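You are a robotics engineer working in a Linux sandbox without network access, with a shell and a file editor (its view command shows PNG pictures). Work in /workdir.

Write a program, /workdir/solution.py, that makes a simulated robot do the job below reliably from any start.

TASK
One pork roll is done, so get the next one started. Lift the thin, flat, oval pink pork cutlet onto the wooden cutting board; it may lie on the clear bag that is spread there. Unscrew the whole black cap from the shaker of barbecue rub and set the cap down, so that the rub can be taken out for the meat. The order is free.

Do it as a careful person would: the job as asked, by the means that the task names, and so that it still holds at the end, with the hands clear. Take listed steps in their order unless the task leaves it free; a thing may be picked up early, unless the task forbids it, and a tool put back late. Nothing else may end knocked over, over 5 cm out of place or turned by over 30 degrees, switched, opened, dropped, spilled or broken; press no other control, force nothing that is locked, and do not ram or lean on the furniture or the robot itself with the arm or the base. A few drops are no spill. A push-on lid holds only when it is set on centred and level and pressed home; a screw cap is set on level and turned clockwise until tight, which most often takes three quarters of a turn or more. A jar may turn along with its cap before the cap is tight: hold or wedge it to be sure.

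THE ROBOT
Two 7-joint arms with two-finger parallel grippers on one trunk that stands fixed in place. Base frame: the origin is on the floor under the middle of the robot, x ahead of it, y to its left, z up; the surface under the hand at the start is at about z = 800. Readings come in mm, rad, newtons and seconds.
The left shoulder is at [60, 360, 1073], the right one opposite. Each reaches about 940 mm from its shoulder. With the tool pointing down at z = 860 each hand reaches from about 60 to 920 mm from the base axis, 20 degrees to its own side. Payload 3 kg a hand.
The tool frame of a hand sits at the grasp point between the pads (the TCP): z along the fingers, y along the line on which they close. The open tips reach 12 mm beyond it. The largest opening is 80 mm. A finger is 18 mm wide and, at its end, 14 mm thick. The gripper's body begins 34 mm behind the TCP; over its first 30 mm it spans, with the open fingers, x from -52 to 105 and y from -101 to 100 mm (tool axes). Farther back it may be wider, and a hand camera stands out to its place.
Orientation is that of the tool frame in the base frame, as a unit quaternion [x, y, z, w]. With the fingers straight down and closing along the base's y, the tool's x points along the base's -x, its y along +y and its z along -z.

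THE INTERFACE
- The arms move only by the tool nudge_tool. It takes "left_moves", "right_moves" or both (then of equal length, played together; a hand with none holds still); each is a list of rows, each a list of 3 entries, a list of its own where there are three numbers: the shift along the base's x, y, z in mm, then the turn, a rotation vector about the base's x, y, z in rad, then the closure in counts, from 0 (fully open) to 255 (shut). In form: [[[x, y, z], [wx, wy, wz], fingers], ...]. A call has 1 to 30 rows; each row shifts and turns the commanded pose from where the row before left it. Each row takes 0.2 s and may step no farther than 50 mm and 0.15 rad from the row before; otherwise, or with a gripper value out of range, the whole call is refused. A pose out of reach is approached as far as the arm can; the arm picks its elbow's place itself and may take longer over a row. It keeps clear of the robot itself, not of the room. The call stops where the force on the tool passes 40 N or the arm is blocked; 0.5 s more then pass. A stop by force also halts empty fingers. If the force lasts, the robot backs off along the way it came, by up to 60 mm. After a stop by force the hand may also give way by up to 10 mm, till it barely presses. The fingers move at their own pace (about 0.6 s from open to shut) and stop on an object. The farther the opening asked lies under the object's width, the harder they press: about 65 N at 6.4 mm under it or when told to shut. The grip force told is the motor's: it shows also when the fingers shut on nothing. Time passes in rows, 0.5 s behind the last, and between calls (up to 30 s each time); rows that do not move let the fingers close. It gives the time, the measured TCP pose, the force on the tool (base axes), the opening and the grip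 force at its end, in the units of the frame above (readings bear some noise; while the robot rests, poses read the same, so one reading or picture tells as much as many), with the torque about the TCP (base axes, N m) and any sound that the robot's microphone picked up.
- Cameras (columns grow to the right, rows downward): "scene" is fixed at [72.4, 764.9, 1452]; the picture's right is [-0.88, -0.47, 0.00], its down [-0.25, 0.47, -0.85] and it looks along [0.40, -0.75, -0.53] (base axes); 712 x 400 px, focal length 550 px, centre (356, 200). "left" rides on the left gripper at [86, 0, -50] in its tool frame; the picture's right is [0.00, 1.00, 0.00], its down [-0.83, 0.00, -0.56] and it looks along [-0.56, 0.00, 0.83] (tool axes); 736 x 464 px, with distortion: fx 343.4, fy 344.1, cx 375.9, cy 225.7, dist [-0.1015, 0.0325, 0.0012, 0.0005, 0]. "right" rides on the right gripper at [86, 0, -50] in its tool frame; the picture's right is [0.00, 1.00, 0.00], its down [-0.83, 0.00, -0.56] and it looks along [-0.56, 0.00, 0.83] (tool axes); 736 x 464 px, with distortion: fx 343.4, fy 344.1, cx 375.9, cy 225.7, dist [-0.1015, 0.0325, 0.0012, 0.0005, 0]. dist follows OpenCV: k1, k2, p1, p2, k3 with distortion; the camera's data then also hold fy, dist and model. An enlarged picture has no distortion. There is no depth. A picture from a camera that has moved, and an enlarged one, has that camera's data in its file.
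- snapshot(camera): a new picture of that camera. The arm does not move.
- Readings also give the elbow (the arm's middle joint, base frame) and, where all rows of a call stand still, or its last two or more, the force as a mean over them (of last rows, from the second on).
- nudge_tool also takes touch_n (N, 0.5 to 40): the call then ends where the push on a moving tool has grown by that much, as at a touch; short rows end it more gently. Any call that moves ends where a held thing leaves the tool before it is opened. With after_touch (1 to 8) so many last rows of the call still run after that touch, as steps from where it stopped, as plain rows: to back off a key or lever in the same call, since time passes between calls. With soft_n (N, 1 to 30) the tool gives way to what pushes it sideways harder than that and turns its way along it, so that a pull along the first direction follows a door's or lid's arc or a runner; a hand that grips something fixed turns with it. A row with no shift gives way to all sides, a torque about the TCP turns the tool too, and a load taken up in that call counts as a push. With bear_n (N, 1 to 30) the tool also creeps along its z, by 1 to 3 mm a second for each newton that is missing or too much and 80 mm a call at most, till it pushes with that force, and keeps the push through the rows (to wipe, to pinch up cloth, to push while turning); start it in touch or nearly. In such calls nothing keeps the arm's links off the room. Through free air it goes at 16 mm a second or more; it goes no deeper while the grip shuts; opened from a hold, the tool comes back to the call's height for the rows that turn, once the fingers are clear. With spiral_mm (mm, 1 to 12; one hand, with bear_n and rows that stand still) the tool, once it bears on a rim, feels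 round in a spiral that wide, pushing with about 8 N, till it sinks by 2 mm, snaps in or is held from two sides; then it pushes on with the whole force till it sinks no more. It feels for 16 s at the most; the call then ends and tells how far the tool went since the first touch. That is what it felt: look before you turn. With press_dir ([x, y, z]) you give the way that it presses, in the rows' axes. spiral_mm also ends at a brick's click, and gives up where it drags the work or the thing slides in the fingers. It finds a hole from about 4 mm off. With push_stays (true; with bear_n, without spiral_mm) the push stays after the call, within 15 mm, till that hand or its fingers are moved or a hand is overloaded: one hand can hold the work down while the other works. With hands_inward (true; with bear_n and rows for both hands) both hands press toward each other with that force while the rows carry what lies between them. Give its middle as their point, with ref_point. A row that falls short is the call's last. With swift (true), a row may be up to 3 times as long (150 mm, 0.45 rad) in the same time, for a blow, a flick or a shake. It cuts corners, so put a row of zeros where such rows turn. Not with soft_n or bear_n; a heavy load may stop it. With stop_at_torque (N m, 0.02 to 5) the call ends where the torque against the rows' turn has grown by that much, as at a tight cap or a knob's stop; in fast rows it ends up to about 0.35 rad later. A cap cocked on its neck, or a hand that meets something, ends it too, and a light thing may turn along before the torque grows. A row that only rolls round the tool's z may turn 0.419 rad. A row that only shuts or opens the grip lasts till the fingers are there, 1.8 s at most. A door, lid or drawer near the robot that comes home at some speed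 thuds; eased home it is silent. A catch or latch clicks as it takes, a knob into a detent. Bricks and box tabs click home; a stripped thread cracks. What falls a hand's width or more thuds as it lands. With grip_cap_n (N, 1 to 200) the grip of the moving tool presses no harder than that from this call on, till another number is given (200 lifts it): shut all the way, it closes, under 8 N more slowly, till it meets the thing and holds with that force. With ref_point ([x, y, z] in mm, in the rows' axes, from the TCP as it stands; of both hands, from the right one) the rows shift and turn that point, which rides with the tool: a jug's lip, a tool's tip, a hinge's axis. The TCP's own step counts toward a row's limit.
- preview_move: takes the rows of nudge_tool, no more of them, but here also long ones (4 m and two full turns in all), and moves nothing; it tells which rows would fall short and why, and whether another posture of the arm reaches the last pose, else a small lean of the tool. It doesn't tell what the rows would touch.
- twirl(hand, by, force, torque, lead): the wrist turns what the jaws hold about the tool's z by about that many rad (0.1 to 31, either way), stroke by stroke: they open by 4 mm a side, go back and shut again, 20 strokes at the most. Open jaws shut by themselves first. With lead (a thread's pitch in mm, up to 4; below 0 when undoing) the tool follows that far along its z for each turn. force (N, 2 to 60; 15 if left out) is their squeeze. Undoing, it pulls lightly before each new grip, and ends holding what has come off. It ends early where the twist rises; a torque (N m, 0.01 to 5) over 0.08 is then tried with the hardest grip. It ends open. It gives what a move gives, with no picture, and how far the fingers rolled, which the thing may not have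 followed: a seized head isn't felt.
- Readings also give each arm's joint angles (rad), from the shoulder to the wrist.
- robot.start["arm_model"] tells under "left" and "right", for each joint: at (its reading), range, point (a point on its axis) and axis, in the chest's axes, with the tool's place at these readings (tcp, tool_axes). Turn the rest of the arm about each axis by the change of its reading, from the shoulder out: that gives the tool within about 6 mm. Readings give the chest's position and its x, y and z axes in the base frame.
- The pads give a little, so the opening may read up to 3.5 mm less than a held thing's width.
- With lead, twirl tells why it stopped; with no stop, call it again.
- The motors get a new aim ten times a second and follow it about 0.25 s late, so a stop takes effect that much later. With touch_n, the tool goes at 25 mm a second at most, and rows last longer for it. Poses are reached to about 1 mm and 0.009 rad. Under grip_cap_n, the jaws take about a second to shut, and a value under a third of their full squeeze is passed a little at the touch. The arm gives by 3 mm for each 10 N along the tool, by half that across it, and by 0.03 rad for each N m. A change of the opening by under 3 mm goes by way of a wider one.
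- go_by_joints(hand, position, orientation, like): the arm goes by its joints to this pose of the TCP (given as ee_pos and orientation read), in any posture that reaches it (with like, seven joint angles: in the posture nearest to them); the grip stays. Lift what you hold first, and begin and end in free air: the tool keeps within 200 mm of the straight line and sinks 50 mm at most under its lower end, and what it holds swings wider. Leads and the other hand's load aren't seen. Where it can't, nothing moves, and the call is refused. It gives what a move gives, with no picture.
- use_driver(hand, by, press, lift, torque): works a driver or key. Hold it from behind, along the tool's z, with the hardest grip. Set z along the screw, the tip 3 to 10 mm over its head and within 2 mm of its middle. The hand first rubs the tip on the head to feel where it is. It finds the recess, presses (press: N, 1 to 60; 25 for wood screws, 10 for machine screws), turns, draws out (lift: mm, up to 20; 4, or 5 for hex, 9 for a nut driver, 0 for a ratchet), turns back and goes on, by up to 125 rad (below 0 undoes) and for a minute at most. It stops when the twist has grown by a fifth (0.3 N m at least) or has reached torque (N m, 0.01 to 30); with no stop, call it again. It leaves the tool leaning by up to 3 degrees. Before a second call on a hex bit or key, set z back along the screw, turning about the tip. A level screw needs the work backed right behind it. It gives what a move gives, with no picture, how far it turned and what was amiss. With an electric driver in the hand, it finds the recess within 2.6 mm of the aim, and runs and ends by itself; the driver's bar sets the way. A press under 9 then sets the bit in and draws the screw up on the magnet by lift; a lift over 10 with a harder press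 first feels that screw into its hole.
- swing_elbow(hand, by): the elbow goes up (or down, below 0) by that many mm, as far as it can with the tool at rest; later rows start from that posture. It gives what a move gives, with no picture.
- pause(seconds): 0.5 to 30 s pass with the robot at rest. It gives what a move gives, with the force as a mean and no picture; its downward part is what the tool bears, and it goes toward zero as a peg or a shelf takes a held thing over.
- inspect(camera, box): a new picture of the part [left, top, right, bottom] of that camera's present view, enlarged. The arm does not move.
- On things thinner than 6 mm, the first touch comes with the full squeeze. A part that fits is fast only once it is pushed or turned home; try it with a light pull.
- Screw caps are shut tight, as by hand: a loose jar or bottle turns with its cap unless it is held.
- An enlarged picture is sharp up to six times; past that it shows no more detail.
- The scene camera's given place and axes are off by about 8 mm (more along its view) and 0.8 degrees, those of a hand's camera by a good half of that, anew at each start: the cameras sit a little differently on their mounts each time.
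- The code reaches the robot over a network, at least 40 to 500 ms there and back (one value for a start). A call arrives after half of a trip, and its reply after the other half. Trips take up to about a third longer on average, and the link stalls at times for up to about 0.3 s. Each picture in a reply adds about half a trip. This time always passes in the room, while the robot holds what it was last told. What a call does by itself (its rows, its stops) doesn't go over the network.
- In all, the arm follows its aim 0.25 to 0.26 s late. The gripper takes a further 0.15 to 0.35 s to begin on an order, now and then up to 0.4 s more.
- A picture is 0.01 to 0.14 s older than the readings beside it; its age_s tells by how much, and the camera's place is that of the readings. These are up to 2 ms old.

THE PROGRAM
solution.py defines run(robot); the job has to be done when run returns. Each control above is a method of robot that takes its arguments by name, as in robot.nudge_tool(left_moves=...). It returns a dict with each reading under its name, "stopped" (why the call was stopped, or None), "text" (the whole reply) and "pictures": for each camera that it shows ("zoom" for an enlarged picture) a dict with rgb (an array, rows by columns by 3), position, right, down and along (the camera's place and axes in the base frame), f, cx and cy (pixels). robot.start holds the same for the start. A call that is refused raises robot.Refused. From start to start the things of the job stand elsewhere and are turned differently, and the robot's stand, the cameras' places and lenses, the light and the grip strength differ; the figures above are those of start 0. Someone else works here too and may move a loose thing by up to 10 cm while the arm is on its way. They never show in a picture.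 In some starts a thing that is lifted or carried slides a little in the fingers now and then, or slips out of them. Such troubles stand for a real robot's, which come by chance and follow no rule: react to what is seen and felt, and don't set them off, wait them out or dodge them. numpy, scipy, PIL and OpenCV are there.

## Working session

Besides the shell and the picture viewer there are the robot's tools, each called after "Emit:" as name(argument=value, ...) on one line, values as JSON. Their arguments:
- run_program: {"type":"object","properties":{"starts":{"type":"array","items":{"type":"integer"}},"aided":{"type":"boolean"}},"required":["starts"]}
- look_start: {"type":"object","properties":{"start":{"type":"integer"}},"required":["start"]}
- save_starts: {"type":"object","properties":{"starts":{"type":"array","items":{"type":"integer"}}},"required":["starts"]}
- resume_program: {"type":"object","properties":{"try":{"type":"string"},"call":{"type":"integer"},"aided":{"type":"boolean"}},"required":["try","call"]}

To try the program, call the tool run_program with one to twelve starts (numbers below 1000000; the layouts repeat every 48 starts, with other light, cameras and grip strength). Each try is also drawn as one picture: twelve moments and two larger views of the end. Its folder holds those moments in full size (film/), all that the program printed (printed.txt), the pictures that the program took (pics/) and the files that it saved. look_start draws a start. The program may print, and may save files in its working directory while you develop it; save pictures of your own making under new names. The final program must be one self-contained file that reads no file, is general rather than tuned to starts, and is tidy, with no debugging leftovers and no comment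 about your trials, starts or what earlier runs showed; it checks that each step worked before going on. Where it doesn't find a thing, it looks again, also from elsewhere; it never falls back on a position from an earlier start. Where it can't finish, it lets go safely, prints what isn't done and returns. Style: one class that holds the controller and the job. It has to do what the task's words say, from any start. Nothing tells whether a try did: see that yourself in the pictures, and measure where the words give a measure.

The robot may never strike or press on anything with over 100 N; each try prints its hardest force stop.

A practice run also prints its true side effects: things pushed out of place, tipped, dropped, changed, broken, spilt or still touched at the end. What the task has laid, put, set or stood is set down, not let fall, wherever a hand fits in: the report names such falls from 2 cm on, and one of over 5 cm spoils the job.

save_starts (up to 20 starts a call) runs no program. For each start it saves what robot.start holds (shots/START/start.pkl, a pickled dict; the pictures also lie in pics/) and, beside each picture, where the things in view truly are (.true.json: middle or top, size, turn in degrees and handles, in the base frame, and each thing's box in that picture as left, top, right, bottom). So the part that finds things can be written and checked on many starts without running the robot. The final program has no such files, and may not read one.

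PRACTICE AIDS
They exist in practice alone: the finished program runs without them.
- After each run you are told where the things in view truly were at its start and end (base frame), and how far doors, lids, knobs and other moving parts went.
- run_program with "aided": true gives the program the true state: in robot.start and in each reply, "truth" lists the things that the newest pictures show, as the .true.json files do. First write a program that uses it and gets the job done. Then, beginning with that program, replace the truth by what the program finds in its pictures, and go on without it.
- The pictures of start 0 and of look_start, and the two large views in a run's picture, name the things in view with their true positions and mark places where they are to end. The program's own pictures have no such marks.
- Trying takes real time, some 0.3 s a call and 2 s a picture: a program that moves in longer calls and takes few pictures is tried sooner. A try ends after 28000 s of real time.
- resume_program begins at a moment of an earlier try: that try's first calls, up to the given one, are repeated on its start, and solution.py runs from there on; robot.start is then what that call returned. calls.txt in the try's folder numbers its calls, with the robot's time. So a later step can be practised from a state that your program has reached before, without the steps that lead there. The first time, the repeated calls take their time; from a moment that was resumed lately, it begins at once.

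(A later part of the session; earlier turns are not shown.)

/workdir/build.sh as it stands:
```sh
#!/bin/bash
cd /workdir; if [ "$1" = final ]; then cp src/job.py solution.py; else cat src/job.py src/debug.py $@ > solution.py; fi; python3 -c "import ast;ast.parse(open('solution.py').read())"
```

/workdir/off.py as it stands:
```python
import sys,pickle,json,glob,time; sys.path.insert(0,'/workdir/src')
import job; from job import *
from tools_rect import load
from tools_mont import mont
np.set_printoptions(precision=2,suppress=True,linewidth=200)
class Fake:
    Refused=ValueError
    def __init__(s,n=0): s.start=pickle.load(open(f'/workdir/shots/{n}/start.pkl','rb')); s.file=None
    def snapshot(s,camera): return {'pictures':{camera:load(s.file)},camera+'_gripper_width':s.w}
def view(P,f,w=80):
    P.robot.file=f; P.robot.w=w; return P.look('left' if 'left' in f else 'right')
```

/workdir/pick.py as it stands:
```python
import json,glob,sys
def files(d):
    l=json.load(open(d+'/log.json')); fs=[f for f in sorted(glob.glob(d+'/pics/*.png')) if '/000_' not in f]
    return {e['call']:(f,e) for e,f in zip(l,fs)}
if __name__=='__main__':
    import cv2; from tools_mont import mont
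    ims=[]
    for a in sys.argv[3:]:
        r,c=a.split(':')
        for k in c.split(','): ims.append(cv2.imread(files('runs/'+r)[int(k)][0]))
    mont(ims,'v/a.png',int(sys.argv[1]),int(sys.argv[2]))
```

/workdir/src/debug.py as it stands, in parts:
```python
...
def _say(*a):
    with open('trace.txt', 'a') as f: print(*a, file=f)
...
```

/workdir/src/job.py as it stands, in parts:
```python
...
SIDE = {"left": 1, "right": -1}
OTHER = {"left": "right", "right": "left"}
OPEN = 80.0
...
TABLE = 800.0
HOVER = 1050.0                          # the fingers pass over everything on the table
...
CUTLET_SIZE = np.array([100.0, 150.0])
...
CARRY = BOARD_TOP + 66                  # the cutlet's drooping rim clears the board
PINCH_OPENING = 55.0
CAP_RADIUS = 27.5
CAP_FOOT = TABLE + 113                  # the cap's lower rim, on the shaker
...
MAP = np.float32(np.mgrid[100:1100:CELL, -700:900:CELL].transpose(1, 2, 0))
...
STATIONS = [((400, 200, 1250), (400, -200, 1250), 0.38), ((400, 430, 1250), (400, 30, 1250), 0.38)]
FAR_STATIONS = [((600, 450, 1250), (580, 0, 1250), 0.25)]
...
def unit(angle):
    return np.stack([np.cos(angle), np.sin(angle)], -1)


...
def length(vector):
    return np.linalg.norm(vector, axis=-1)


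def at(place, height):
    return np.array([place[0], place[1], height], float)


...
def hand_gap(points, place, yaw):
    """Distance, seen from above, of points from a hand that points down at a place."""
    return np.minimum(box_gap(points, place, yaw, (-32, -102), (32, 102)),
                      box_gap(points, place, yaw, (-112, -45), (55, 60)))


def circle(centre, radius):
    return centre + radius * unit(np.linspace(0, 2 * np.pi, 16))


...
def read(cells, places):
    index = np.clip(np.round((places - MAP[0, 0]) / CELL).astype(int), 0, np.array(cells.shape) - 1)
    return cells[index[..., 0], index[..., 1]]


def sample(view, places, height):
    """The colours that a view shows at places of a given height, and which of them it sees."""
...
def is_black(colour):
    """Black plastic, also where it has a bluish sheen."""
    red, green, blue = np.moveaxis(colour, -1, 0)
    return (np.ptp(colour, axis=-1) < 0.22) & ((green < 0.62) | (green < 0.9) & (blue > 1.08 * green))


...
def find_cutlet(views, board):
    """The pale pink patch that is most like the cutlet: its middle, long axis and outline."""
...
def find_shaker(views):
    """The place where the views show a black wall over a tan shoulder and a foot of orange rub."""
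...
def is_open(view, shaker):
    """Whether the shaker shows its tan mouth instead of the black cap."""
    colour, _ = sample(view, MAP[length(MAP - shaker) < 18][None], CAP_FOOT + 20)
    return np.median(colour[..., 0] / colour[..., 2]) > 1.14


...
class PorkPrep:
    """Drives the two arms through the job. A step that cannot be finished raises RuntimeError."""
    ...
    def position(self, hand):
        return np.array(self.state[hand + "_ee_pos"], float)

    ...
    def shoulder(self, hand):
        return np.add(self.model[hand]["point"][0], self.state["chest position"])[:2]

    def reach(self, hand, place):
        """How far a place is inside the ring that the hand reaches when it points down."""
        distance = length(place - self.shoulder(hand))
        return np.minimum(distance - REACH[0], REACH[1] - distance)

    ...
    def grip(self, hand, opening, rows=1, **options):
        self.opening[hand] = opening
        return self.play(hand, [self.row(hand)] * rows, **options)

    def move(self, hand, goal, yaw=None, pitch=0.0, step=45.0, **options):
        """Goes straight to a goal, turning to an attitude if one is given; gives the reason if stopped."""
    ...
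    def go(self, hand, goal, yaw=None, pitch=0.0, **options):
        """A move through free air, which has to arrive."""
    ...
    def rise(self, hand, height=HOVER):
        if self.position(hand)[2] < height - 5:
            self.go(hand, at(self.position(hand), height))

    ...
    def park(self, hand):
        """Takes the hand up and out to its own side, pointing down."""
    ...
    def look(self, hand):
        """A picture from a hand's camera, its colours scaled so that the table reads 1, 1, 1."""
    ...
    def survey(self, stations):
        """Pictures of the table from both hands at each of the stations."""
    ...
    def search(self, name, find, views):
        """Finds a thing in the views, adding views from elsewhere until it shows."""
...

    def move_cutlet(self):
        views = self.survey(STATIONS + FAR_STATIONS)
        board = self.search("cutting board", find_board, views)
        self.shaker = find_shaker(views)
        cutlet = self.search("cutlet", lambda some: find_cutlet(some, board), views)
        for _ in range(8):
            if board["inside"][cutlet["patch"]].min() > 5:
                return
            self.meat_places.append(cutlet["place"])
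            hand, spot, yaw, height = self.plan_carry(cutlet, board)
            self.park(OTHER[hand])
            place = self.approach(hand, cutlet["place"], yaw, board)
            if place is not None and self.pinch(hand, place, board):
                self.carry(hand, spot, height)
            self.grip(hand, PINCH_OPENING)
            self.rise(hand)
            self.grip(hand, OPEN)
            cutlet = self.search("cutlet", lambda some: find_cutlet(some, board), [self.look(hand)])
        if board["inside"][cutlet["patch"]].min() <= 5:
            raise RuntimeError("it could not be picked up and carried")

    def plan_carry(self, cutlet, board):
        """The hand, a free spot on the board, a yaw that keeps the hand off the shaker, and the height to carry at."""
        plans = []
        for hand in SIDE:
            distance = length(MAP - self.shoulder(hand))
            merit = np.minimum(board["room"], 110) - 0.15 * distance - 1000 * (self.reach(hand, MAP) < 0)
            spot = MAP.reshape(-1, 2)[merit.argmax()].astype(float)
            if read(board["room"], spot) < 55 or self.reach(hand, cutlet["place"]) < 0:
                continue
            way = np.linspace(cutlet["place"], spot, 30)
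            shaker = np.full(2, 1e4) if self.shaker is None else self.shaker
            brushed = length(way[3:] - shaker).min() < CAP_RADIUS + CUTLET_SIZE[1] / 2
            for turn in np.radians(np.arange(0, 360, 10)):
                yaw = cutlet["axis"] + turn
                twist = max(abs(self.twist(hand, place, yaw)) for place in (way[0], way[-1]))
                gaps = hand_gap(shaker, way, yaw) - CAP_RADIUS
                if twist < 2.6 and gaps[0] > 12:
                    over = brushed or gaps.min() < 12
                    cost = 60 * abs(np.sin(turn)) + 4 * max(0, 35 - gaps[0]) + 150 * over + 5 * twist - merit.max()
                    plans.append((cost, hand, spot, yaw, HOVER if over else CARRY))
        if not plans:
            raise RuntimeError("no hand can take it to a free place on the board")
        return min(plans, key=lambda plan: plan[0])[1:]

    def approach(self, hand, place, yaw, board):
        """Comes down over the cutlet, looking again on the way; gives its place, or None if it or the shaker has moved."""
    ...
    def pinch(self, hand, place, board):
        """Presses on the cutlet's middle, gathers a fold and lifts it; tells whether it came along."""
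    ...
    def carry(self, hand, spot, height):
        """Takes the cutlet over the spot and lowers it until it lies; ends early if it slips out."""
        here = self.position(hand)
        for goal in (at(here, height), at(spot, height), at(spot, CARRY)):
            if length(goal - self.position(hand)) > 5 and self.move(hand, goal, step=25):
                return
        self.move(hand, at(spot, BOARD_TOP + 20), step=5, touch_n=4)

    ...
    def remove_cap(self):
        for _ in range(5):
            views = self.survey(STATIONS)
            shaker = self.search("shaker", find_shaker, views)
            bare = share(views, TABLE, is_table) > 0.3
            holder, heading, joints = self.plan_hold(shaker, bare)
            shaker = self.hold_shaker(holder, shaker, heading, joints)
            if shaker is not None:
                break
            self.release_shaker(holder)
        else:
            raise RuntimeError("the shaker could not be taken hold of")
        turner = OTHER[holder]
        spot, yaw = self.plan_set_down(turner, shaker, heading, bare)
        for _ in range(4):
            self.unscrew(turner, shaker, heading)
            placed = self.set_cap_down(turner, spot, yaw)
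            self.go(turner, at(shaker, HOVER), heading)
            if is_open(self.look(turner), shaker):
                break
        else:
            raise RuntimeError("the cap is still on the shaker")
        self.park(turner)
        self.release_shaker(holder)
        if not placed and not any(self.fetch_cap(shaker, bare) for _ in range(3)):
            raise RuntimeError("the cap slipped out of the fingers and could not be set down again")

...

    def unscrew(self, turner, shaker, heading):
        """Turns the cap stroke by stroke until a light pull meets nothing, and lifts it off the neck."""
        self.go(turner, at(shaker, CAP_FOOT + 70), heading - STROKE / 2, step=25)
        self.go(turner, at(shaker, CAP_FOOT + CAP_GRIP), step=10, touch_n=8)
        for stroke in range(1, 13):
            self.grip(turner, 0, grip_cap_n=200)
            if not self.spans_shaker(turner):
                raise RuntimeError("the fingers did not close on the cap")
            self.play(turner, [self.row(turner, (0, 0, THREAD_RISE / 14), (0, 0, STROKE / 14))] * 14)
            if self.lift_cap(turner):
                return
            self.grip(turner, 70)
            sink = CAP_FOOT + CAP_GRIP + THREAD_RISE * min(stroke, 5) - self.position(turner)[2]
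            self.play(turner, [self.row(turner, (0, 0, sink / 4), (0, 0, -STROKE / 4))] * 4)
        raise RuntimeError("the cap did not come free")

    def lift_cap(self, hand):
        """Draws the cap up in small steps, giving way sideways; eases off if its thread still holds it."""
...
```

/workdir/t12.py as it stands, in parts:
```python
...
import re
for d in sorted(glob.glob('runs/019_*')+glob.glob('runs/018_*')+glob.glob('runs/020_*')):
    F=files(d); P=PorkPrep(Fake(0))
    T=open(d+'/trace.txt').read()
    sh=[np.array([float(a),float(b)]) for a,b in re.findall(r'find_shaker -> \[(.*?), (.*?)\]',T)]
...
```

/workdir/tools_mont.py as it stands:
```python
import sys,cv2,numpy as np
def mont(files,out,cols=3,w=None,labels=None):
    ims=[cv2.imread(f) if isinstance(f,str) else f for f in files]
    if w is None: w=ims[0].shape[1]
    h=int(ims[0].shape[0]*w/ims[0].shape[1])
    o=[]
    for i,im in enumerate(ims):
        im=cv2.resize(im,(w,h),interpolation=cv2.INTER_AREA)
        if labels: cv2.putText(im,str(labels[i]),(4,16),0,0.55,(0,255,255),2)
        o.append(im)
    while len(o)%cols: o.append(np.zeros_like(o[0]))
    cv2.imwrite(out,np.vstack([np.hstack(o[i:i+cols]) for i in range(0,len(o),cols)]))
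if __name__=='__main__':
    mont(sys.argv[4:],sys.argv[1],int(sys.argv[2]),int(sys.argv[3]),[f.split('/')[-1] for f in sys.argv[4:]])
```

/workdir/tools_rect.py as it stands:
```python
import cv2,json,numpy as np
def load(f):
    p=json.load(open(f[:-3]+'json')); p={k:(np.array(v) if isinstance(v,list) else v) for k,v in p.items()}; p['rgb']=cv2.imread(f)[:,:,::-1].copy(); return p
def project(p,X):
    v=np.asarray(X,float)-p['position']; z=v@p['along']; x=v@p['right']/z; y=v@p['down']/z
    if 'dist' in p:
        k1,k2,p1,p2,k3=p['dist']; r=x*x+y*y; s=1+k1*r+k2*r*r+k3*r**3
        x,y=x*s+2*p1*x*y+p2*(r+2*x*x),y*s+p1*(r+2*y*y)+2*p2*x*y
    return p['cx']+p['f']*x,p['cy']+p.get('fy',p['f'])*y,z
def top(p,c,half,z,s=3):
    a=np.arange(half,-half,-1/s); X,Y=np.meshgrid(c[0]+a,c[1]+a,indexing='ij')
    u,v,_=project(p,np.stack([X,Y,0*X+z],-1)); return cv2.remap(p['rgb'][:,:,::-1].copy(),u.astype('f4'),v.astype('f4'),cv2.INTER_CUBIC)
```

```bash
cd /workdir; grep -B1 "is_open" runs/024_start154/trace.txt; cat > t13.py <<'EOF'
from off import *
from pick import files
import re
crops=[]; data=[]
for d in sorted(glob.glob('runs/019_*')+glob.glob('runs/020_*')+glob.glob('runs/024_*')):
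    F=files(d); P=PorkPrep(Fake(0))
    T=open(d+'/trace.txt').read()
    sh=np.array([float(x) for x in re.findall(r'< hold_shaker \[(.*?), (.*?)\]',T)[-1]])
    cs=sorted(F)
    for c in cs[:2]: view(P,F[c][0])
    closed=int(re.findall(r'(\d+) snap \w+\n   fit_cap -> \S+ \S+\n< hold_shaker',T)[-1])
    for c,res in [(closed,'closed')]+[(int(a),b) for a,b in re.findall(r'(\d+) snap \w+\n   is_open -> (\w+)',T)]:
        f,e=F[c]; v=view(P,f,e['opening'])
        data.append((d[5:],c,res,sh,{k:v[k] for k in v if k!='rgb'}))
        colour,_=sample(v,MAP[length(MAP-sh)<18][None],CAP_FOOT+20)
        print(d[5:],c,res,np.median(colour[0],0),round(float(np.median(colour[...,0]/colour[...,2])),2),end=' | ')
        if res!='closed':
            g=sh+np.mgrid[-60:60:0.6,-60:60:0.6].transpose(1,2,0)
            im,_=sample(v,g,CAP_FOOT+20); im=np.uint8(np.clip(im*120,0,255))[...,::-1].copy()
            cv2.circle(im,(100,100),30,(0,255,0),1); cv2.putText(im,d[14:]+res[0],(2,14),0,0.5,(0,0,255),1); crops.append(im)
    print()
pickle.dump(data,open('/tmp/openset.pkl','wb'))
mont(crops,'v/a.png',8,200)
EOF
python3 t13.py
```

```text
114 snap left
   is_open -> False
019_start48 57 closed [0.53 0.51 0.51] 0.91 | 019_start48 105 True [1.12 1.02 0.96] 1.22 | 
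019_start53 62 closed [0.55 0.5  0.46] 0.93 | 019_start53 108 True [1.02 0.86 0.71] 1.4 | 
019_start64 57 closed [0.31 0.3  0.33] 0.91 | 019_start64 105 True [0.92 0.77 0.64] 1.45 | 
019_start66 62 closed [0.42 0.41 0.45] 0.92 | 019_start66 108 True [1.08 0.95 0.81] 1.34 | 
019_start68 57 closed [0.6  0.59 0.62] 0.89 | 019_start68 105 True [1.06 0.97 0.9 ] 1.2 | 
019_start69 63 closed [0.33 0.33 0.34] 0.95 | 019_start69 111 True [0.96 0.86 0.74] 1.37 | 
019_start71 59 closed [0.2 0.2 0.2] 0.97 | 019_start71 106 True [1.13 1.03 0.94] 1.21 | 
019_start73 59 closed [0.35 0.33 0.34] 0.93 | 019_start73 106 True [1.04 0.94 0.86] 1.27 | 
019_start76 59 closed [0.54 0.54 0.55] 0.91 | 019_start76 106 True [0.92 0.79 0.66] 1.36 | 
019_start77 59 closed [0.33 0.33 0.36] 0.92 | 019_start77 107 True [1.07 0.95 0.78] 1.4 | 
019_start78 57 closed [0.33 0.33 0.35] 0.9 | 019_start78 105 True [1.03 0.89 0.75] 1.37 | 
019_start79 63 closed [0.63 0.64 0.68] 0.92 | 019_start79 109 True [1.05 0.93 0.83] 1.3 | 
020_start102 57 closed [0.49 0.49 0.55] 0.9 | 020_start102 105 True [1.04 0.94 0.87] 1.26 | 
020_start105 57 closed [0.32 0.32 0.34] 0.89 | 020_start105 104 True [1.17 1.04 0.94] 1.28 | 
020_start108 57 closed [0.57 0.57 0.64] 0.88 | 020_start108 105 True [1.21 1.08 0.98] 1.29 | 
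020_start115 62 closed [0.36 0.37 0.4 ] 0.9 | 020_start115 109 True [1.06 0.94 0.8 ] 1.35 | 
020_start118 57 closed [0.35 0.35 0.38] 0.91 | 020_start118 105 True [0.99 0.84 0.71] 1.39 | 
020_start120 57 closed [0.23 0.21 0.22] 0.96 | 020_start120 105 True [0.99 0.91 0.81] 1.31 | 
020_start122 59 closed [0.7  0.69 0.71] 0.91 | 020_start122 106 True [1.14 1.03 0.95] 1.19 | 
020_start123 57 closed [0.28 0.28 0.31] 0.91 | 020_start123 104 True [1.05 0.97 0.89] 1.22 | 
020_start97 58 closed [0.34 0.35 0.39] 0.89 | 020_start97 104 True [1.08 1.   0.93] 1.14 | 
020_start98 63 closed [0.29 0.29 0.31] 0.91 | 020_start98 111 True [0.95 0.82 0.71] 1.36 | 
024_start144 57 closed [0.45 0.42 0.42] 1.01 | 024_start144 104 False [0.5  0.49 0.5 ] 0.93 | 024_start144 146 True [0.99 0.81 0.67] 1.46 | 
024_start147 57 closed [0.4  0.41 0.46] 0.85 | 024_start147 103 False [0.4  0.4  0.44] 0.87 | 024_start147 123 True [0.92 0.78 0.64] 1.47 | 
024_start149 57 closed [0.73 0.72 0.75] 0.93 | 024_start149 103 True [1.03 0.95 0.88] 1.21 | 
024_start152 60 closed [0.51 0.5  0.5 ] 0.93 | 024_start152 107 False [0.45 0.47 0.51] 0.89 | 024_start152 127 True [1.08 0.97 0.85] 1.26 | 
024_start154 67 closed [0.5  0.52 0.57] 0.89 | 024_start154 114 False [1.43 1.31 1.25] 1.13 | 
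024_start157 63 closed [0.47 0.47 0.49] 0.91 | 024_start157 108 True [1.07 0.97 0.91] 1.2 | 
```

View /workdir/v/a.png

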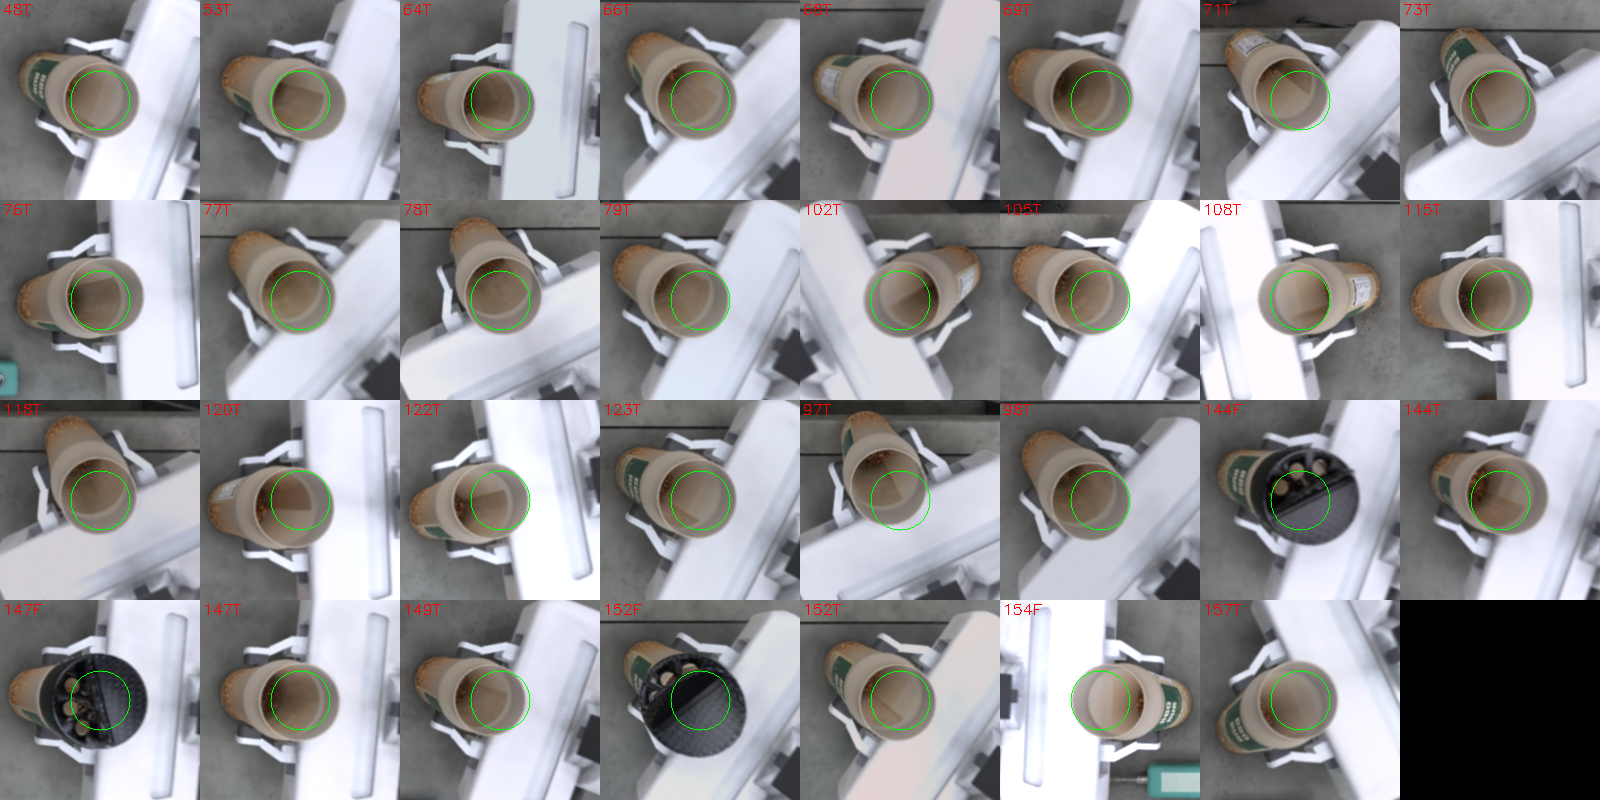

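```bash
cd /workdir; cat > t14.py <<'EOF'
from off import *
data=pickle.load(open('/tmp/openset.pkl','rb'))
A={'c':[],'o':[]}
for name,c,res,sh,v in data:
    closed = res=='closed' or (res=='False' and '154' not in name)
    colour,_=sample(v,MAP[length(MAP-sh)<24][None],CAP_FOOT+20); colour=colour[0]
    r=colour[:,0]/colour[:,2]
    A['c' if closed else 'o'].append([is_black(colour).mean(), (r>1.1).mean(), np.median(r), ((r<1.05)&(colour.mean(-1)<0.95)).mean(), np.median(colour[:,0])])
for k in A:
    a=np.array(A[k]); print(k,len(a),'min',a.min(0),'med',np.median(a,0),'max',a.max(0))
EOF
python3 t14.py
```

```text
c 31 min [0.47 0.   0.86 0.51 0.28] med [0.91 0.11 0.91 0.83 0.42] max [1.   0.29 0.94 1.   0.73]
o 28 min [0.   0.56 1.11 0.   0.97] med [0.01 0.78 1.19 0.   1.08] max [0.07 0.96 1.37 0.02 1.45]
```

```bash
cd /workdir; python3 - <<'EOF'
p='src/job.py'; s=open(p).read()
def rep(a,b):
    global s
    assert s.count(a)==1,(s.count(a),a)
    s=s.replace(a,b)
rep('''    """Whether the shaker shows its tan mouth instead of the black cap."""
    colour, _ = sample(view, MAP[length(MAP - shaker) < 18][None], CAP_FOOT + 20)
    return np.median(colour[..., 0] / colour[..., 2]) > 1.14
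''','''    """Whether the shaker shows its tan mouth, with nothing of the black cap."""
    colour, _ = sample(view, MAP[length(MAP - shaker) < 24][None], CAP_FOOT + 20)
    return np.mean((colour[..., 0] < 1.05 * colour[..., 2]) & (colour.mean(-1) < 0.95)) < 0.2
''')
rep('''        for _ in range(4):
            self.unscrew(turner, shaker, heading)
''','''        for attempt in range(4):
            self.unscrew(turner, shaker, heading, maybe_loose=attempt > 0)
''')
rep('''    def unscrew(self, turner, shaker, heading):''','''    def unscrew(self, turner, shaker, heading, maybe_loose):''')
rep('''                raise RuntimeError("the fingers did not close on the cap")
''','''                raise RuntimeError("the fingers did not close on the cap")
            if maybe_loose and stroke == 1 and self.lift_cap(turner):
                return
''')
a=s.index('    def move_cutlet(self):'); b=s.index('    def plan_carry(')
s=s[:a]+'''    def move_cutlet(self):
        views = []
        for attempt in range(9):
            views += self.survey(STATIONS + FAR_STATIONS)
            board = self.search("cutting board", find_board, views)
            cutlet = self.search("cutlet", lambda some: find_cutlet(some, board), views)
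            if board["inside"][cutlet["patch"]].min() > 5:
                return
            if attempt == 8:
                raise RuntimeError("it could not be picked up and carried")
            self.meat_places.append(cutlet["place"])
            self.shaker = find_shaker(views)
            hand, spot, yaw, height = self.plan_carry(cutlet, board)
            self.park(OTHER[hand])
            place = self.approach(hand, cutlet["place"], yaw, board)
            if place is not None and self.pinch(hand, place, board):
                self.carry(hand, spot, height)
            self.grip(hand, PINCH_OPENING)
            self.rise(hand)
            self.grip(hand, OPEN)
            views = [self.look(hand)]

'''+s[b:]
open(p,'w').write(s)
EOF
sed -n '/def move_cutlet/,/def holds_cutlet/p' src/job.py
```

```text
    def move_cutlet(self):
        views = []
        for attempt in range(9):
            views += self.survey(STATIONS + FAR_STATIONS)
            board = self.search("cutting board", find_board, views)
            cutlet = self.search("cutlet", lambda some: find_cutlet(some, board), views)
            if board["inside"][cutlet["patch"]].min() > 5:
                return
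            if attempt == 8:
                raise RuntimeError("it could not be picked up and carried")
            self.meat_places.append(cutlet["place"])
            self.shaker = find_shaker(views)
            hand, spot, yaw, height = self.plan_carry(cutlet, board)
            self.park(OTHER[hand])
            place = self.approach(hand, cutlet["place"], yaw, board)
            if place is not None and self.pinch(hand, place, board):
                self.carry(hand, spot, height)
            self.grip(hand, PINCH_OPENING)
            self.rise(hand)
            self.grip(hand, OPEN)
            views = [self.look(hand)]

    def plan_carry(self, cutlet, board):
        """The hand, a free spot on the board, a yaw that keeps the hand off the shaker, and the height to carry at."""
        plans = []
        for hand in SIDE:
            distance = length(MAP - self.shoulder(hand))
            merit = np.minimum(board["room"], 110) - 0.15 * distance - 1000 * (self.reach(hand, MAP) < 0)
            spot = MAP.reshape(-1, 2)[merit.argmax()].astype(float)
            if read(board["room"], spot) < 55 or self.reach(hand, cutlet["place"]) < 0:
                continue
            way = np.linspace(cutlet["place"], spot, 30)
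            shaker = np.full(2, 1e4) if self.shaker is None else self.shaker
            brushed = length(way[3:] - shaker).min() < CAP_RADIUS + CUTLET_SIZE[1] / 2
            for turn in np.radians(np.arange(0, 360, 10)):
                yaw = cutlet["axis"] + turn
                twist = max(abs(self.twist(hand, place, yaw)) for place in (way[0], way[-1]))
                gaps = hand_gap(shaker, way, yaw) - CAP_RADIUS
                if twist < 2.6 and gaps[0] > 12:
                    over = brushed or gaps.min() < 12
                    cost = 60 * abs(np.sin(turn)) + 4 * max(0, 35 - gaps[0]) + 150 * over + 5 * twist - merit.max()
                    plans.append((cost, hand, spot, yaw, HOVER if over else CARRY))
        if not plans:
            raise RuntimeError("no hand can take it to a free place on the board")
        return min(plans, key=lambda plan: plan[0])[1:]

    def approach(self, hand, place, yaw, board):
        """Comes down over the cutlet, looking again on the way; gives its place, or None if it or the shaker has moved."""
        for height in (HOVER, TABLE + 200, TABLE + 135):
            self.go(hand, at(place, height), yaw)
            views = [self.look(hand)]
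            shaker, cutlet = find_shaker(views), find_cutlet(views, board)
            if shaker is not None and (self.shaker is None or length(shaker - self.shaker) > 15):
                self.shaker = shaker
                return None
            if cutlet is None or length(cutlet["place"] - place) > 25:
                return None
            place = cutlet["place"]
        return place

    def pinch(self, hand, place, board):
        """Presses on the cutlet's middle, gathers a fold and lifts it; tells whether it came along."""
        base = BOARD_TOP if read(board["inside"], place) > -45 else TABLE
        self.opening[hand] = PINCH_OPENING
        if self.move(hand, at(place, base + 42), step=5, touch_n=4):
            return False
        self.move(hand, at(place, TABLE + 10), step=3, touch_n=3)
        self.grip(hand, PINCH_OPENING, 3, bear_n=30)
        for _ in range(3):
            self.grip(hand, 0, 4, bear_n=30, grip_cap_n=25)
            if self.width(hand) < 1.6:
                break
        if not self.move(hand, at(place, CARRY + 10), step=10) and self.holds_cutlet(hand):
            return True
        self.move(hand, at(place, base + 26), step=4, touch_n=3)
        return False

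    def holds_cutlet(self, hand):
```

```bash
cd /workdir; python3 - <<'EOF'
p='src/job.py'; s=open(p).read()
def rep(a,b):
    global s
    assert s.count(a)==1,(s.count(a),a)
    s=s.replace(a,b)
a=s.index('    def move_cutlet(self):'); b=s.index('    def pinch(')
s=s[:a]+'''    def move_cutlet(self):
        close = []
        while True:
            views = self.survey(STATIONS + FAR_STATIONS)
            board = self.search("cutting board", find_board, views)
            cutlet = find_cutlet(close, board) or self.search("cutlet", lambda some: find_cutlet(some, board), views)
            if board["inside"][cutlet["patch"]].min() > 5:
                return
            if len(self.meat_places) == 8:
                raise RuntimeError("it could not be picked up and carried")
            self.meat_places.append(cutlet["place"])
            self.shaker = find_shaker(views + close)
            hand, spot, yaw = self.plan_carry(cutlet, board)
            self.park(OTHER[hand])
            place = self.approach(hand, cutlet["place"], yaw, board)
            if place is not None and self.pinch(hand, place, board):
                self.carry(hand, spot, HOVER if self.shaker_between(place, spot, yaw) else CARRY)
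            self.grip(hand, PINCH_OPENING)
            self.rise(hand)
            self.grip(hand, OPEN)
            close = [self.look(hand)]

    def shaker_gap(self, place, yaw):
        """The room between the shaker and a hand that points down at a place."""
        return np.inf if self.shaker is None else np.min(hand_gap(self.shaker, place, yaw)) - CAP_RADIUS

    def shaker_between(self, place, spot, yaw):
        """Whether the hand or the cutlet would brush the shaker on a low, straight way."""
        way = np.linspace(place, spot, 30)[2:]
        return self.shaker is not None and (self.shaker_gap(way, yaw) < 12
                                            or length(way - self.shaker).min() < CAP_RADIUS + CUTLET_SIZE[1] / 2)

    def plan_carry(self, cutlet, board):
        """The hand, a free spot on the board, and a yaw that keeps the hand off the shaker."""
        place = cutlet["place"]
        plans = []
        for hand in SIDE:
            distance = length(MAP - self.shoulder(hand))
            merit = np.minimum(board["room"], 110) - 0.15 * distance - 1000 * (self.reach(hand, MAP) < 0)
            spot = MAP.reshape(-1, 2)[merit.argmax()].astype(float)
            if read(board["room"], spot) < 55 or self.reach(hand, place) < 0:
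                continue
            for turn in np.radians(np.arange(0, 360, 10)):
                yaw = cutlet["axis"] + turn
                twist = max(abs(self.twist(hand, place, yaw)), abs(self.twist(hand, spot, yaw)))
                gap = self.shaker_gap(place, yaw)
                if twist < 2.6 and gap > 12:
                    cost = (60 * abs(np.sin(turn)) + 4 * max(0, 35 - gap) + 150 * self.shaker_between(place, spot, yaw)
                            + 5 * twist - merit.max())
                    plans.append((cost, hand, spot, yaw))
        if not plans:
            raise RuntimeError("no hand can take it to a free place on the board")
        return min(plans, key=lambda plan: plan[0])[1:]

    def approach(self, hand, place, yaw, board):
        """Comes down over the cutlet, looking on the way; gives its place, or None if things have moved."""
        for height in (HOVER, TABLE + 200, TABLE + 135):
            self.go(hand, at(place, height), yaw)
            views = [self.look(hand)]
            shaker, cutlet = find_shaker(views), find_cutlet(views, board)
            if shaker is not None:
                self.shaker = shaker
            if cutlet is None or length(cutlet["place"] - place) > 25 or self.shaker_gap(cutlet["place"], yaw) < 5:
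                return None
            place = cutlet["place"]
        return place

'''+s[b:]
open(p,'w').write(s)
EOF
cat > exp/faults.py <<'EOF'

# test only: faults, chosen by the start
_F = {}
def _pick(self):
    if not _F:
        _F['k'] = int(abs(self.robot.start['left_ee_pos'][0]) * 10 + abs(self.robot.start['right_ee_pos'][1]) * 10)
        _F['rng'] = np.random.default_rng(_F['k'])
    return _F['rng']
_pc = PorkPrep.plan_carry
def _plan_carry(self, cutlet, board):
    rng = _pick(self)
    if 'c' not in _F:
        _F['c'] = 1
        if rng.random() < 0.4:
            d = rng.uniform(40, 100) * unit(rng.uniform(0, 6.28)); cutlet['place'] = cutlet['place'] + d; _say('INJECT cutlet seen off by', d)
    return _pc(self, cutlet, board)
PorkPrep.plan_carry = _plan_carry
_ca = PorkPrep.carry
def _carry(self, hand, spot, height):
    rng = _pick(self)
    if 's' not in _F:
        _F['s'] = 1
        f = rng.uniform(0.2, 0.85); here = self.position(hand)
        self.move(hand, here + f * (at(spot, height) - here), step=25); _say('INJECT cutlet slip at', f)
        self.grip(hand, 30); self.grip(hand, 0)
    return _ca(self, hand, spot, height)
PorkPrep.carry = _carry
_ph = PorkPrep.plan_hold
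def _plan_hold(self, shaker, bare):
    rng = _pick(self)
    if 'h' not in _F:
        _F['h'] = 1
        if rng.random() < 0.5:
            d = rng.uniform(15, 100) * unit(rng.uniform(0, 6.28)); shaker += d; _say('INJECT shaker seen off by', d)
        else:
            _F['leg'] = int(rng.integers(4, 8)); _say('INJECT shaker lost at look', _F['leg'])
    return _ph(self, shaker, bare)
PorkPrep.plan_hold = _plan_hold
_fc = fit_cap
def fit_cap(view, place):
    _F['n'] = _F.get('n', 0) + 1
    return None if _F['n'] == _F.get('leg') else _fc(view, place)
_scd = PorkPrep.set_cap_down
def _slip(self, hand, spot, yaw):
    rng = _pick(self)
    if 'p' not in _F:
        _F['p'] = 1
        f = rng.choice([0.0, 0.12, 0.25, 0.4, 0.55])
        here = self.position(hand) + (0, 0, 20)
        self.move(hand, here + f * (at(spot, here[2]) - here) + (0.1, 0, 0), step=25)
        _say('INJECT cap slip at', f)
        self.grip(hand, OPEN); self.grip(hand, 0)
    return _scd(self, hand, spot, yaw)
PorkPrep.set_cap_down = _slip
EOF
./build.sh exp/faults.py
```

```text
(no output)
```

Emit:
run_program(starts=[145,146,150,153,156,162,167,170], aided=true)

```text
start 145: the program ran to its end; ended at 65 s after 34 calls; force stops 0; side effects: none; picture: runs/025_start145/film.png
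truly, at the start (base frame, mm): pounded pork cutlet middle [399.0, 404.0, 804.0]; cutting board top [840.0, 487.0, 820.0], turned -90.0 degrees; barbecue rub shaker middle [220.0, 170.0, 865.0], turned -90.0 degrees; sauce flip lid middle [659.0, 120.0, 991.0], turned to -0.0 degrees (shut 0.0, open 150.0); shaker flap middle [218.0, 164.0, 947.0], turned to 62.0 degrees (shut 0.0, open 130.0); black sifter cap middle [220.0, 170.0, 925.0], turned -90.0 degrees; barbecue sauce bottle middle [660.0, 120.0, 893.0], turned -90.0 degrees; button middle [505.0, 170.0, 817.0], slid to -0.0 (shut 0.0, open 2.0); probe thermometer middle [505.0, 85.0, 808.0], turned -90.0 degrees; pastry brush middle [575.0, 40.0, 806.0], turned -90.0 degrees; steel sauce bowl middle [690.0, 15.0, 826.0], turned -90.0 degrees; tongs middle [518.0, -186.0, 815.0], turned -90.0 degrees
truly, at the end (base frame, mm): pounded pork cutlet middle [399.0, 404.0, 804.0]; cutting board top [840.0, 487.0, 820.0], turned -90.0 degrees; barbecue rub shaker middle [220.0, 170.0, 865.0], turned -90.0 degrees; smoker lid middle [599.0, -611.0, 872.0], turned to -0.0 degrees (shut 0.0, open 102.0)
truly, parts that move: sauce flip lid turns from 0 (shut) to 150 (open) degrees: -0 at the start, -0 to -0 on the way, -0 at the end; shaker flap turns from 0 (shut) to 130 (open) degrees: 62 at the start, 62 to 62 on the way, 62 at the end; button slides from 0 (shut) to 2 (open) mm: -0 at the start, -0 to -0 on the way, -0 at the end; smoker lid turns from 0 (shut) to 102 (open) degrees: -0 at the start, -0 to -0 on the way, -0 at the end
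Not done: laying the cutlet on the board; no hand can take it to a free place on the board.
Not done: taking the cap off; the right hand did not get to [ 139.  155. 1050.] (stopped in row 4 (left hand): the arm was blocked (arm near the other arm); the commanded pose is now the measured one).

start 146: the program ran to its end; ended at 377 s after 202 calls; force stops 0; side effects: rub shaker/cap tipped; picture: runs/025_start146/film.png
truly, at the start (base frame, mm): pounded pork cutlet middle [399.0, 254.0, 804.0]; cutting board top [840.0, 337.0, 820.0], turned -90.0 degrees; barbecue rub shaker middle [296.0, 105.0, 865.0], turned 18.0 degrees; sauce flip lid middle [659.0, -30.0, 991.0], turned to -0.0 degrees (shut 0.0, open 150.0); barbecue sauce bottle middle [660.0, -30.0, 893.0], turned -90.0 degrees; button middle [505.0, 20.0, 817.0], slid to -0.0 (shut 0.0, open 2.0); probe thermometer middle [505.0, -65.0, 808.0], turned -90.0 degrees; shaker flap middle [303.0, 105.0, 947.0], turned to 62.0 degrees (shut 0.0, open 130.0); black sifter cap middle [296.0, 105.0, 925.0], turned 18.0 degrees; pastry brush middle [575.0, -110.0, 806.0], turned -90.0 degrees; steel sauce bowl middle [690.0, -135.0, 826.0], turned -90.0 degrees; slab of sliced bacon middle [604.0, 524.0, 826.0]; bacon wrapper middle [596.0, 548.0, 818.0]; clear zip bag middle [717.0, 337.0, 820.0]
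truly, at the end (base frame, mm): pounded pork cutlet middle [667.0, 320.0, 824.0]; cutting board top [840.0, 337.0, 820.0], turned -90.0 degrees; barbecue rub shaker middle [296.0, 105.0, 865.0], turned 18.0 degrees; slab of sliced bacon middle [604.0, 524.0, 826.0]; bacon wrapper middle [596.0, 548.0, 818.0]
truly, parts that move: sauce flip lid turns from 0 (shut) to 150 (open) degrees: -0 at the start, -0 to -0 on the way, -0 at the end; button slides from 0 (shut) to 2 (open) mm: -0 at the start, -0 to -0 on the way, -0 at the end; shaker flap turns from 0 (shut) to 130 (open) degrees: 62 at the start, 60.5 to 62 on the way, 60.5 at the end
Done: laying the cutlet on the board.
Done: taking the cap off.

start 150: the program ran to its end; ended at 294 s after 171 calls; force stops 0; side effects: none; picture: runs/025_start150/film.png
truly, at the start (base frame, mm): pounded pork cutlet middle [449.0, 54.0, 804.0]; cutting board top [890.0, 137.0, 820.0], turned -90.0 degrees; barbecue rub shaker middle [312.0, 53.0, 865.0], turned -5.0 degrees; sauce flip lid middle [709.0, -230.0, 991.0], turned to -0.0 degrees (shut 0.0, open 150.0); button middle [555.0, -180.0, 817.0], slid to -0.0 (shut 0.0, open 2.0); probe thermometer middle [555.0, -265.0, 808.0], turned -90.0 degrees; barbecue sauce bottle middle [710.0, -230.0, 893.0], turned -90.0 degrees; shaker flap middle [318.0, 50.0, 947.0], turned to 62.0 degrees (shut 0.0, open 130.0); black sifter cap middle [312.0, 53.0, 925.0], turned -5.0 degrees; slab of sliced bacon middle [654.0, 324.0, 826.0]; bacon wrapper middle [646.0, 348.0, 818.0]; pastry brush middle [625.0, -310.0, 806.0], turned -90.0 degrees; steel sauce bowl middle [740.0, -335.0, 826.0], turned -90.0 degrees; clear zip bag middle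 [767.0, 137.0, 820.0]
truly, at the end (base frame, mm): pounded pork cutlet middle [671.0, 160.0, 824.0]; cutting board top [890.0, 137.0, 820.0], turned -90.0 degrees; barbecue rub shaker middle [310.0, 52.0, 865.0], turned -5.0 degrees; tongs middle [568.0, -536.0, 815.0], turned -90.0 degrees
truly, parts that move: sauce flip lid turns from 0 (shut) to 150 (open) degrees: -0 at the start, -0 to -0 on the way, -0 at the end; button slides from 0 (shut) to 2 (open) mm: -0 at the start, -0 to -0 on the way, -0 at the end; shaker flap turns from 0 (shut) to 130 (open) degrees: 62 at the start, 57.4 to 62 on the way, 57.4 at the end
Done: laying the cutlet on the board.
Done: taking the cap off.

start 153: the program ran to its end; ended at 386 s after 215 calls; force stops 0; side effects: none; picture: runs/025_start153/film.png
truly, at the start (base frame, mm): pounded pork cutlet middle [399.0, -96.0, 804.0]; cutting board top [840.0, -13.0, 820.0], turned -90.0 degrees; barbecue rub shaker middle [261.0, -89.0, 865.0], turned 38.0 degrees; sauce flip lid middle [659.0, -380.0, 991.0], turned to -0.0 degrees (shut 0.0, open 150.0); barbecue sauce bottle middle [660.0, -380.0, 893.0], turned -90.0 degrees; button middle [505.0, -330.0, 817.0], slid to -0.0 (shut 0.0, open 2.0); slab of sliced bacon middle [604.0, 174.0, 826.0]; probe thermometer middle [505.0, -415.0, 808.0], turned -90.0 degrees; bacon wrapper middle [596.0, 198.0, 818.0]; pastry brush middle [575.0, -460.0, 806.0], turned -90.0 degrees; shaker flap middle [267.0, -87.0, 947.0], turned to 62.0 degrees (shut 0.0, open 130.0); steel sauce bowl middle [690.0, -485.0, 826.0], turned -90.0 degrees; clear zip bag middle [716.0, -13.0, 820.0]; black sifter cap middle [261.0, -89.0, 925.0], turned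 38.0 degrees
truly, at the end (base frame, mm): pounded pork cutlet middle [708.0, 28.0, 824.0]; cutting board top [840.0, -13.0, 820.0], turned -90.0 degrees; barbecue rub shaker middle [262.0, -89.0, 865.0], turned 39.0 degrees; sauce flip lid middle [659.0, -380.0, 991.0], turned to -0.0 degrees (shut 0.0, open 150.0); barbecue sauce bottle middle [660.0, -380.0, 893.0], turned -90.0 degrees
truly, parts that move: sauce flip lid turns from 0 (shut) to 150 (open) degrees: -0 at the start, -0 to -0 on the way, -0 at the end; button slides from 0 (shut) to 2 (open) mm: -0 at the start, -0 to -0 on the way, -0 at the end; shaker flap turns from 0 (shut) to 130 (open) degrees: 62 at the start, 47.7 to 62 on the way, 47.7 at the end; kettle lid vent turns from 0 (shut) to 45 (open) degrees: 45 at the start, 45 to 45 on the way, 45 at the end
Done: laying the cutlet on the board.
Done: taking the cap off.

start 156: the program ran to its end; ended at 286 s after 175 calls; force stops 0; side effects: rub shaker/cap tipped; picture: runs/025_start156/film.png
truly, at the start (base frame, mm): pounded pork cutlet middle [399.0, 304.0, 804.0]; cutting board top [840.0, 387.0, 820.0], turned -90.0 degrees; barbecue rub shaker middle [316.0, 224.0, 865.0], turned 8.0 degrees; shaker flap middle [323.0, 223.0, 947.0], turned to 62.0 degrees (shut 0.0, open 130.0); black sifter cap middle [316.0, 224.0, 925.0], turned 8.0 degrees; sauce flip lid middle [659.0, 20.0, 991.0], turned to -0.0 degrees (shut 0.0, open 150.0); button middle [505.0, 70.0, 817.0], slid to -0.0 (shut 0.0, open 2.0); probe thermometer middle [505.0, -15.0, 808.0], turned -90.0 degrees; barbecue sauce bottle middle [660.0, 20.0, 893.0], turned -90.0 degrees; slab of sliced bacon middle [604.0, 574.0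, 826.0]; bacon wrapper middle [596.0, 598.0, 818.0]; pastry brush middle [575.0, -60.0, 806.0], turned -90.0 degrees; steel sauce bowl middle [690.0, -85.0, 826.0], turned -90.0 degrees
truly, at the end (base frame, mm): pounded pork cutlet middle [600.0, 368.0, 824.0]; cutting board top [840.0, 387.0, 820.0], turned -90.0 degrees; barbecue rub shaker middle [318.0, 223.0, 865.0], turned 7.0 degrees; smoker lid middle [599.0, -711.0, 872.0], turned to -0.0 degrees (shut 0.0, open 102.0); slab of sliced bacon middle [604.0, 574.0, 826.0]
truly, parts that move: shaker flap turns from 0 (shut) to 130 (open) degrees: 62 at the start, 61.9 to 62 on the way, 61.9 at the end; sauce flip lid turns from 0 (shut) to 150 (open) degrees: -0 at the start, -0 to -0 on the way, -0 at the end; button slides from 0 (shut) to 2 (open) mm: -0 at the start, -0 to -0 on the way, -0 at the end; smoker lid turns from 0 (shut) to 102 (open) degrees: -0 at the start, -0 to -0 on the way, -0 at the end
Done: laying the cutlet on the board.
Not done: taking the cap off; the cap slipped out and lies where no hand fits.

start 162: the program ran to its end; ended at 382 s after 224 calls; force stops 0; side effects: none; picture: runs/025_start162/film.png
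truly, at the start (base frame, mm): pounded pork cutlet middle [499.0, 204.0, 804.0]; cutting board top [940.0, 287.0, 820.0], turned -90.0 degrees; barbecue rub shaker middle [397.0, 73.0, 865.0], turned -45.0 degrees; shaker flap middle [400.0, 67.0, 947.0], turned to 62.0 degrees (shut 0.0, open 130.0); black sifter cap middle [397.0, 73.0, 925.0], turned -45.0 degrees; sauce flip lid middle [759.0, -80.0, 991.0], turned to -0.0 degrees (shut 0.0, open 150.0); button middle [605.0, -30.0, 817.0], slid to -0.0 (shut 0.0, open 2.0); probe thermometer middle [605.0, -115.0, 808.0], turned -90.0 degrees; barbecue sauce bottle middle [760.0, -80.0, 893.0], turned -90.0 degrees; slab of sliced bacon middle [704.0, 474.0, 826.0]; bacon wrapper middle [696.0, 498.0, 818.0]; pastry brush middle [675.0, -160.0, 806.0], turned -90.0 degrees; steel sauce bowl middle [790.0, -185.0, 826.0], turned -90.0 degrees
truly, at the end (base frame, mm): pounded pork cutlet middle [754.0, 314.0, 824.0]; cutting board top [940.0, 287.0, 820.0], turned -90.0 degrees; barbecue rub shaker middle [396.0, 73.0, 865.0], turned -45.0 degrees
truly, parts that move: shaker flap turns from 0 (shut) to 130 (open) degrees: 62 at the start, 49.7 to 62 on the way, 49.7 at the end; sauce flip lid turns from 0 (shut) to 150 (open) degrees: -0 at the start, -0 to -0 on the way, -0 at the end; button slides from 0 (shut) to 2 (open) mm: -0 at the start, -0 to -0 on the way, -0 at the end
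Done: laying the cutlet on the board.
Done: taking the cap off.

start 167: the program ran to its end; ended at 373 s after 187 calls; force stops 0; side effects: rub shaker/cap tipped; picture: runs/025_start167/film.png
truly, at the start (base frame, mm): pounded pork cutlet middle [449.0, 54.0, 804.0]; cutting board top [890.0, 137.0, 820.0], turned -90.0 degrees; barbecue rub shaker middle [276.0, -90.0, 865.0], turned 115.0 degrees; sauce flip lid middle [709.0, -230.0, 991.0], turned to -0.0 degrees (shut 0.0, open 150.0); barbecue sauce bottle middle [710.0, -230.0, 893.0], turned -90.0 degrees; button middle [555.0, -180.0, 817.0], slid to -0.0 (shut 0.0, open 2.0); probe thermometer middle [555.0, -265.0, 808.0], turned -90.0 degrees; slab of sliced bacon middle [654.0, 324.0, 826.0]; bacon wrapper middle [646.0, 348.0, 818.0]; pastry brush middle [625.0, -310.0, 806.0], turned -90.0 degrees; shaker flap middle [275.0, -83.0, 947.0], turned to 62.0 degrees (shut 0.0, open 130.0); black sifter cap middle [276.0, -90.0, 925.0], turned 115.0 degrees; clear zip bag middle [766.0, 137.0, 820.0]; steel sauce bowl middle [740.0, -335.0, 826.0], turned -90.0 degrees
truly, at the end (base frame, mm): pounded pork cutlet middle [746.0, 184.0, 824.0]; cutting board top [890.0, 137.0, 820.0], turned -90.0 degrees; barbecue rub shaker middle [277.0, -87.0, 865.0], turned 123.0 degrees; tongs middle [568.0, -536.0, 815.0], turned -90.0 degrees
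truly, parts that move: sauce flip lid turns from 0 (shut) to 150 (open) degrees: -0 at the start, -0 to -0 on the way, -0 at the end; button slides from 0 (shut) to 2 (open) mm: -0 at the start, -0 to -0 on the way, -0 at the end; shaker flap turns from 0 (shut) to 130 (open) degrees: 62 at the start, 59.7 to 62 on the way, 59.7 at the end
Done: laying the cutlet on the board.
Not done: taking the cap off; the cap slipped out and lies where no hand fits.

start 170: the program ran to its end; ended at 433 s after 225 calls; force stops 0; side effects: rub shaker/cap tipped; rub shaker/cap on the floor; picture: runs/025_start170/film.png
truly, at the start (base frame, mm): pounded pork cutlet middle [449.0, 154.0, 804.0]; cutting board top [890.0, 237.0, 820.0], turned -90.0 degrees; barbecue rub shaker middle [500.0, 39.0, 865.0], turned -2.0 degrees; sauce flip lid middle [709.0, -130.0, 991.0], turned to -0.0 degrees (shut 0.0, open 150.0); slab of sliced bacon middle [654.0, 424.0, 826.0]; barbecue sauce bottle middle [710.0, -130.0, 893.0], turned -90.0 degrees; bacon wrapper middle [646.0, 448.0, 818.0]; shaker flap middle [506.0, 37.0, 947.0], turned to 62.0 degrees (shut 0.0, open 130.0); black sifter cap middle [500.0, 39.0, 925.0], turned -2.0 degrees; clear zip bag middle [767.0, 237.0, 820.0]; button middle [555.0, -80.0, 817.0], slid to -0.0 (shut 0.0, open 2.0); probe thermometer middle [555.0, -165.0, 808.0], turned -90.0 degrees; pastry brush middle [625.0, -210.0, 806.0], turned -90.0 degrees; steel sauce bowl middle [740.0, -235.0, 826.0], turned -90.0 degrees; bamboo cutting board middle [890.0, 237.0, 810.0], turned -92.0 degrees
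truly, at the end (base frame, mm): pounded pork cutlet middle [713.0, 267.0, 824.0]; cutting board top [890.0, 237.0, 820.0], turned -90.0 degrees; barbecue rub shaker middle [498.0, 39.0, 865.0], turned -3.0 degrees; tongs middle [568.0, -436.0, 815.0], turned -90.0 degrees
truly, parts that move: sauce flip lid turns from 0 (shut) to 150 (open) degrees: -0 at the start, -0 to -0 on the way, -0 at the end; shaker flap turns from 0 (shut) to 130 (open) degrees: 62 at the start, 61.7 to 62 on the way, 61.7 at the end; button slides from 0 (shut) to 2 (open) mm: -0 at the start, -0 to -0 on the way, -0 at the end
Done: laying the cutlet on the board.
Not done: taking the cap off; the cap slipped out of the fingers and could not be set down again.
```

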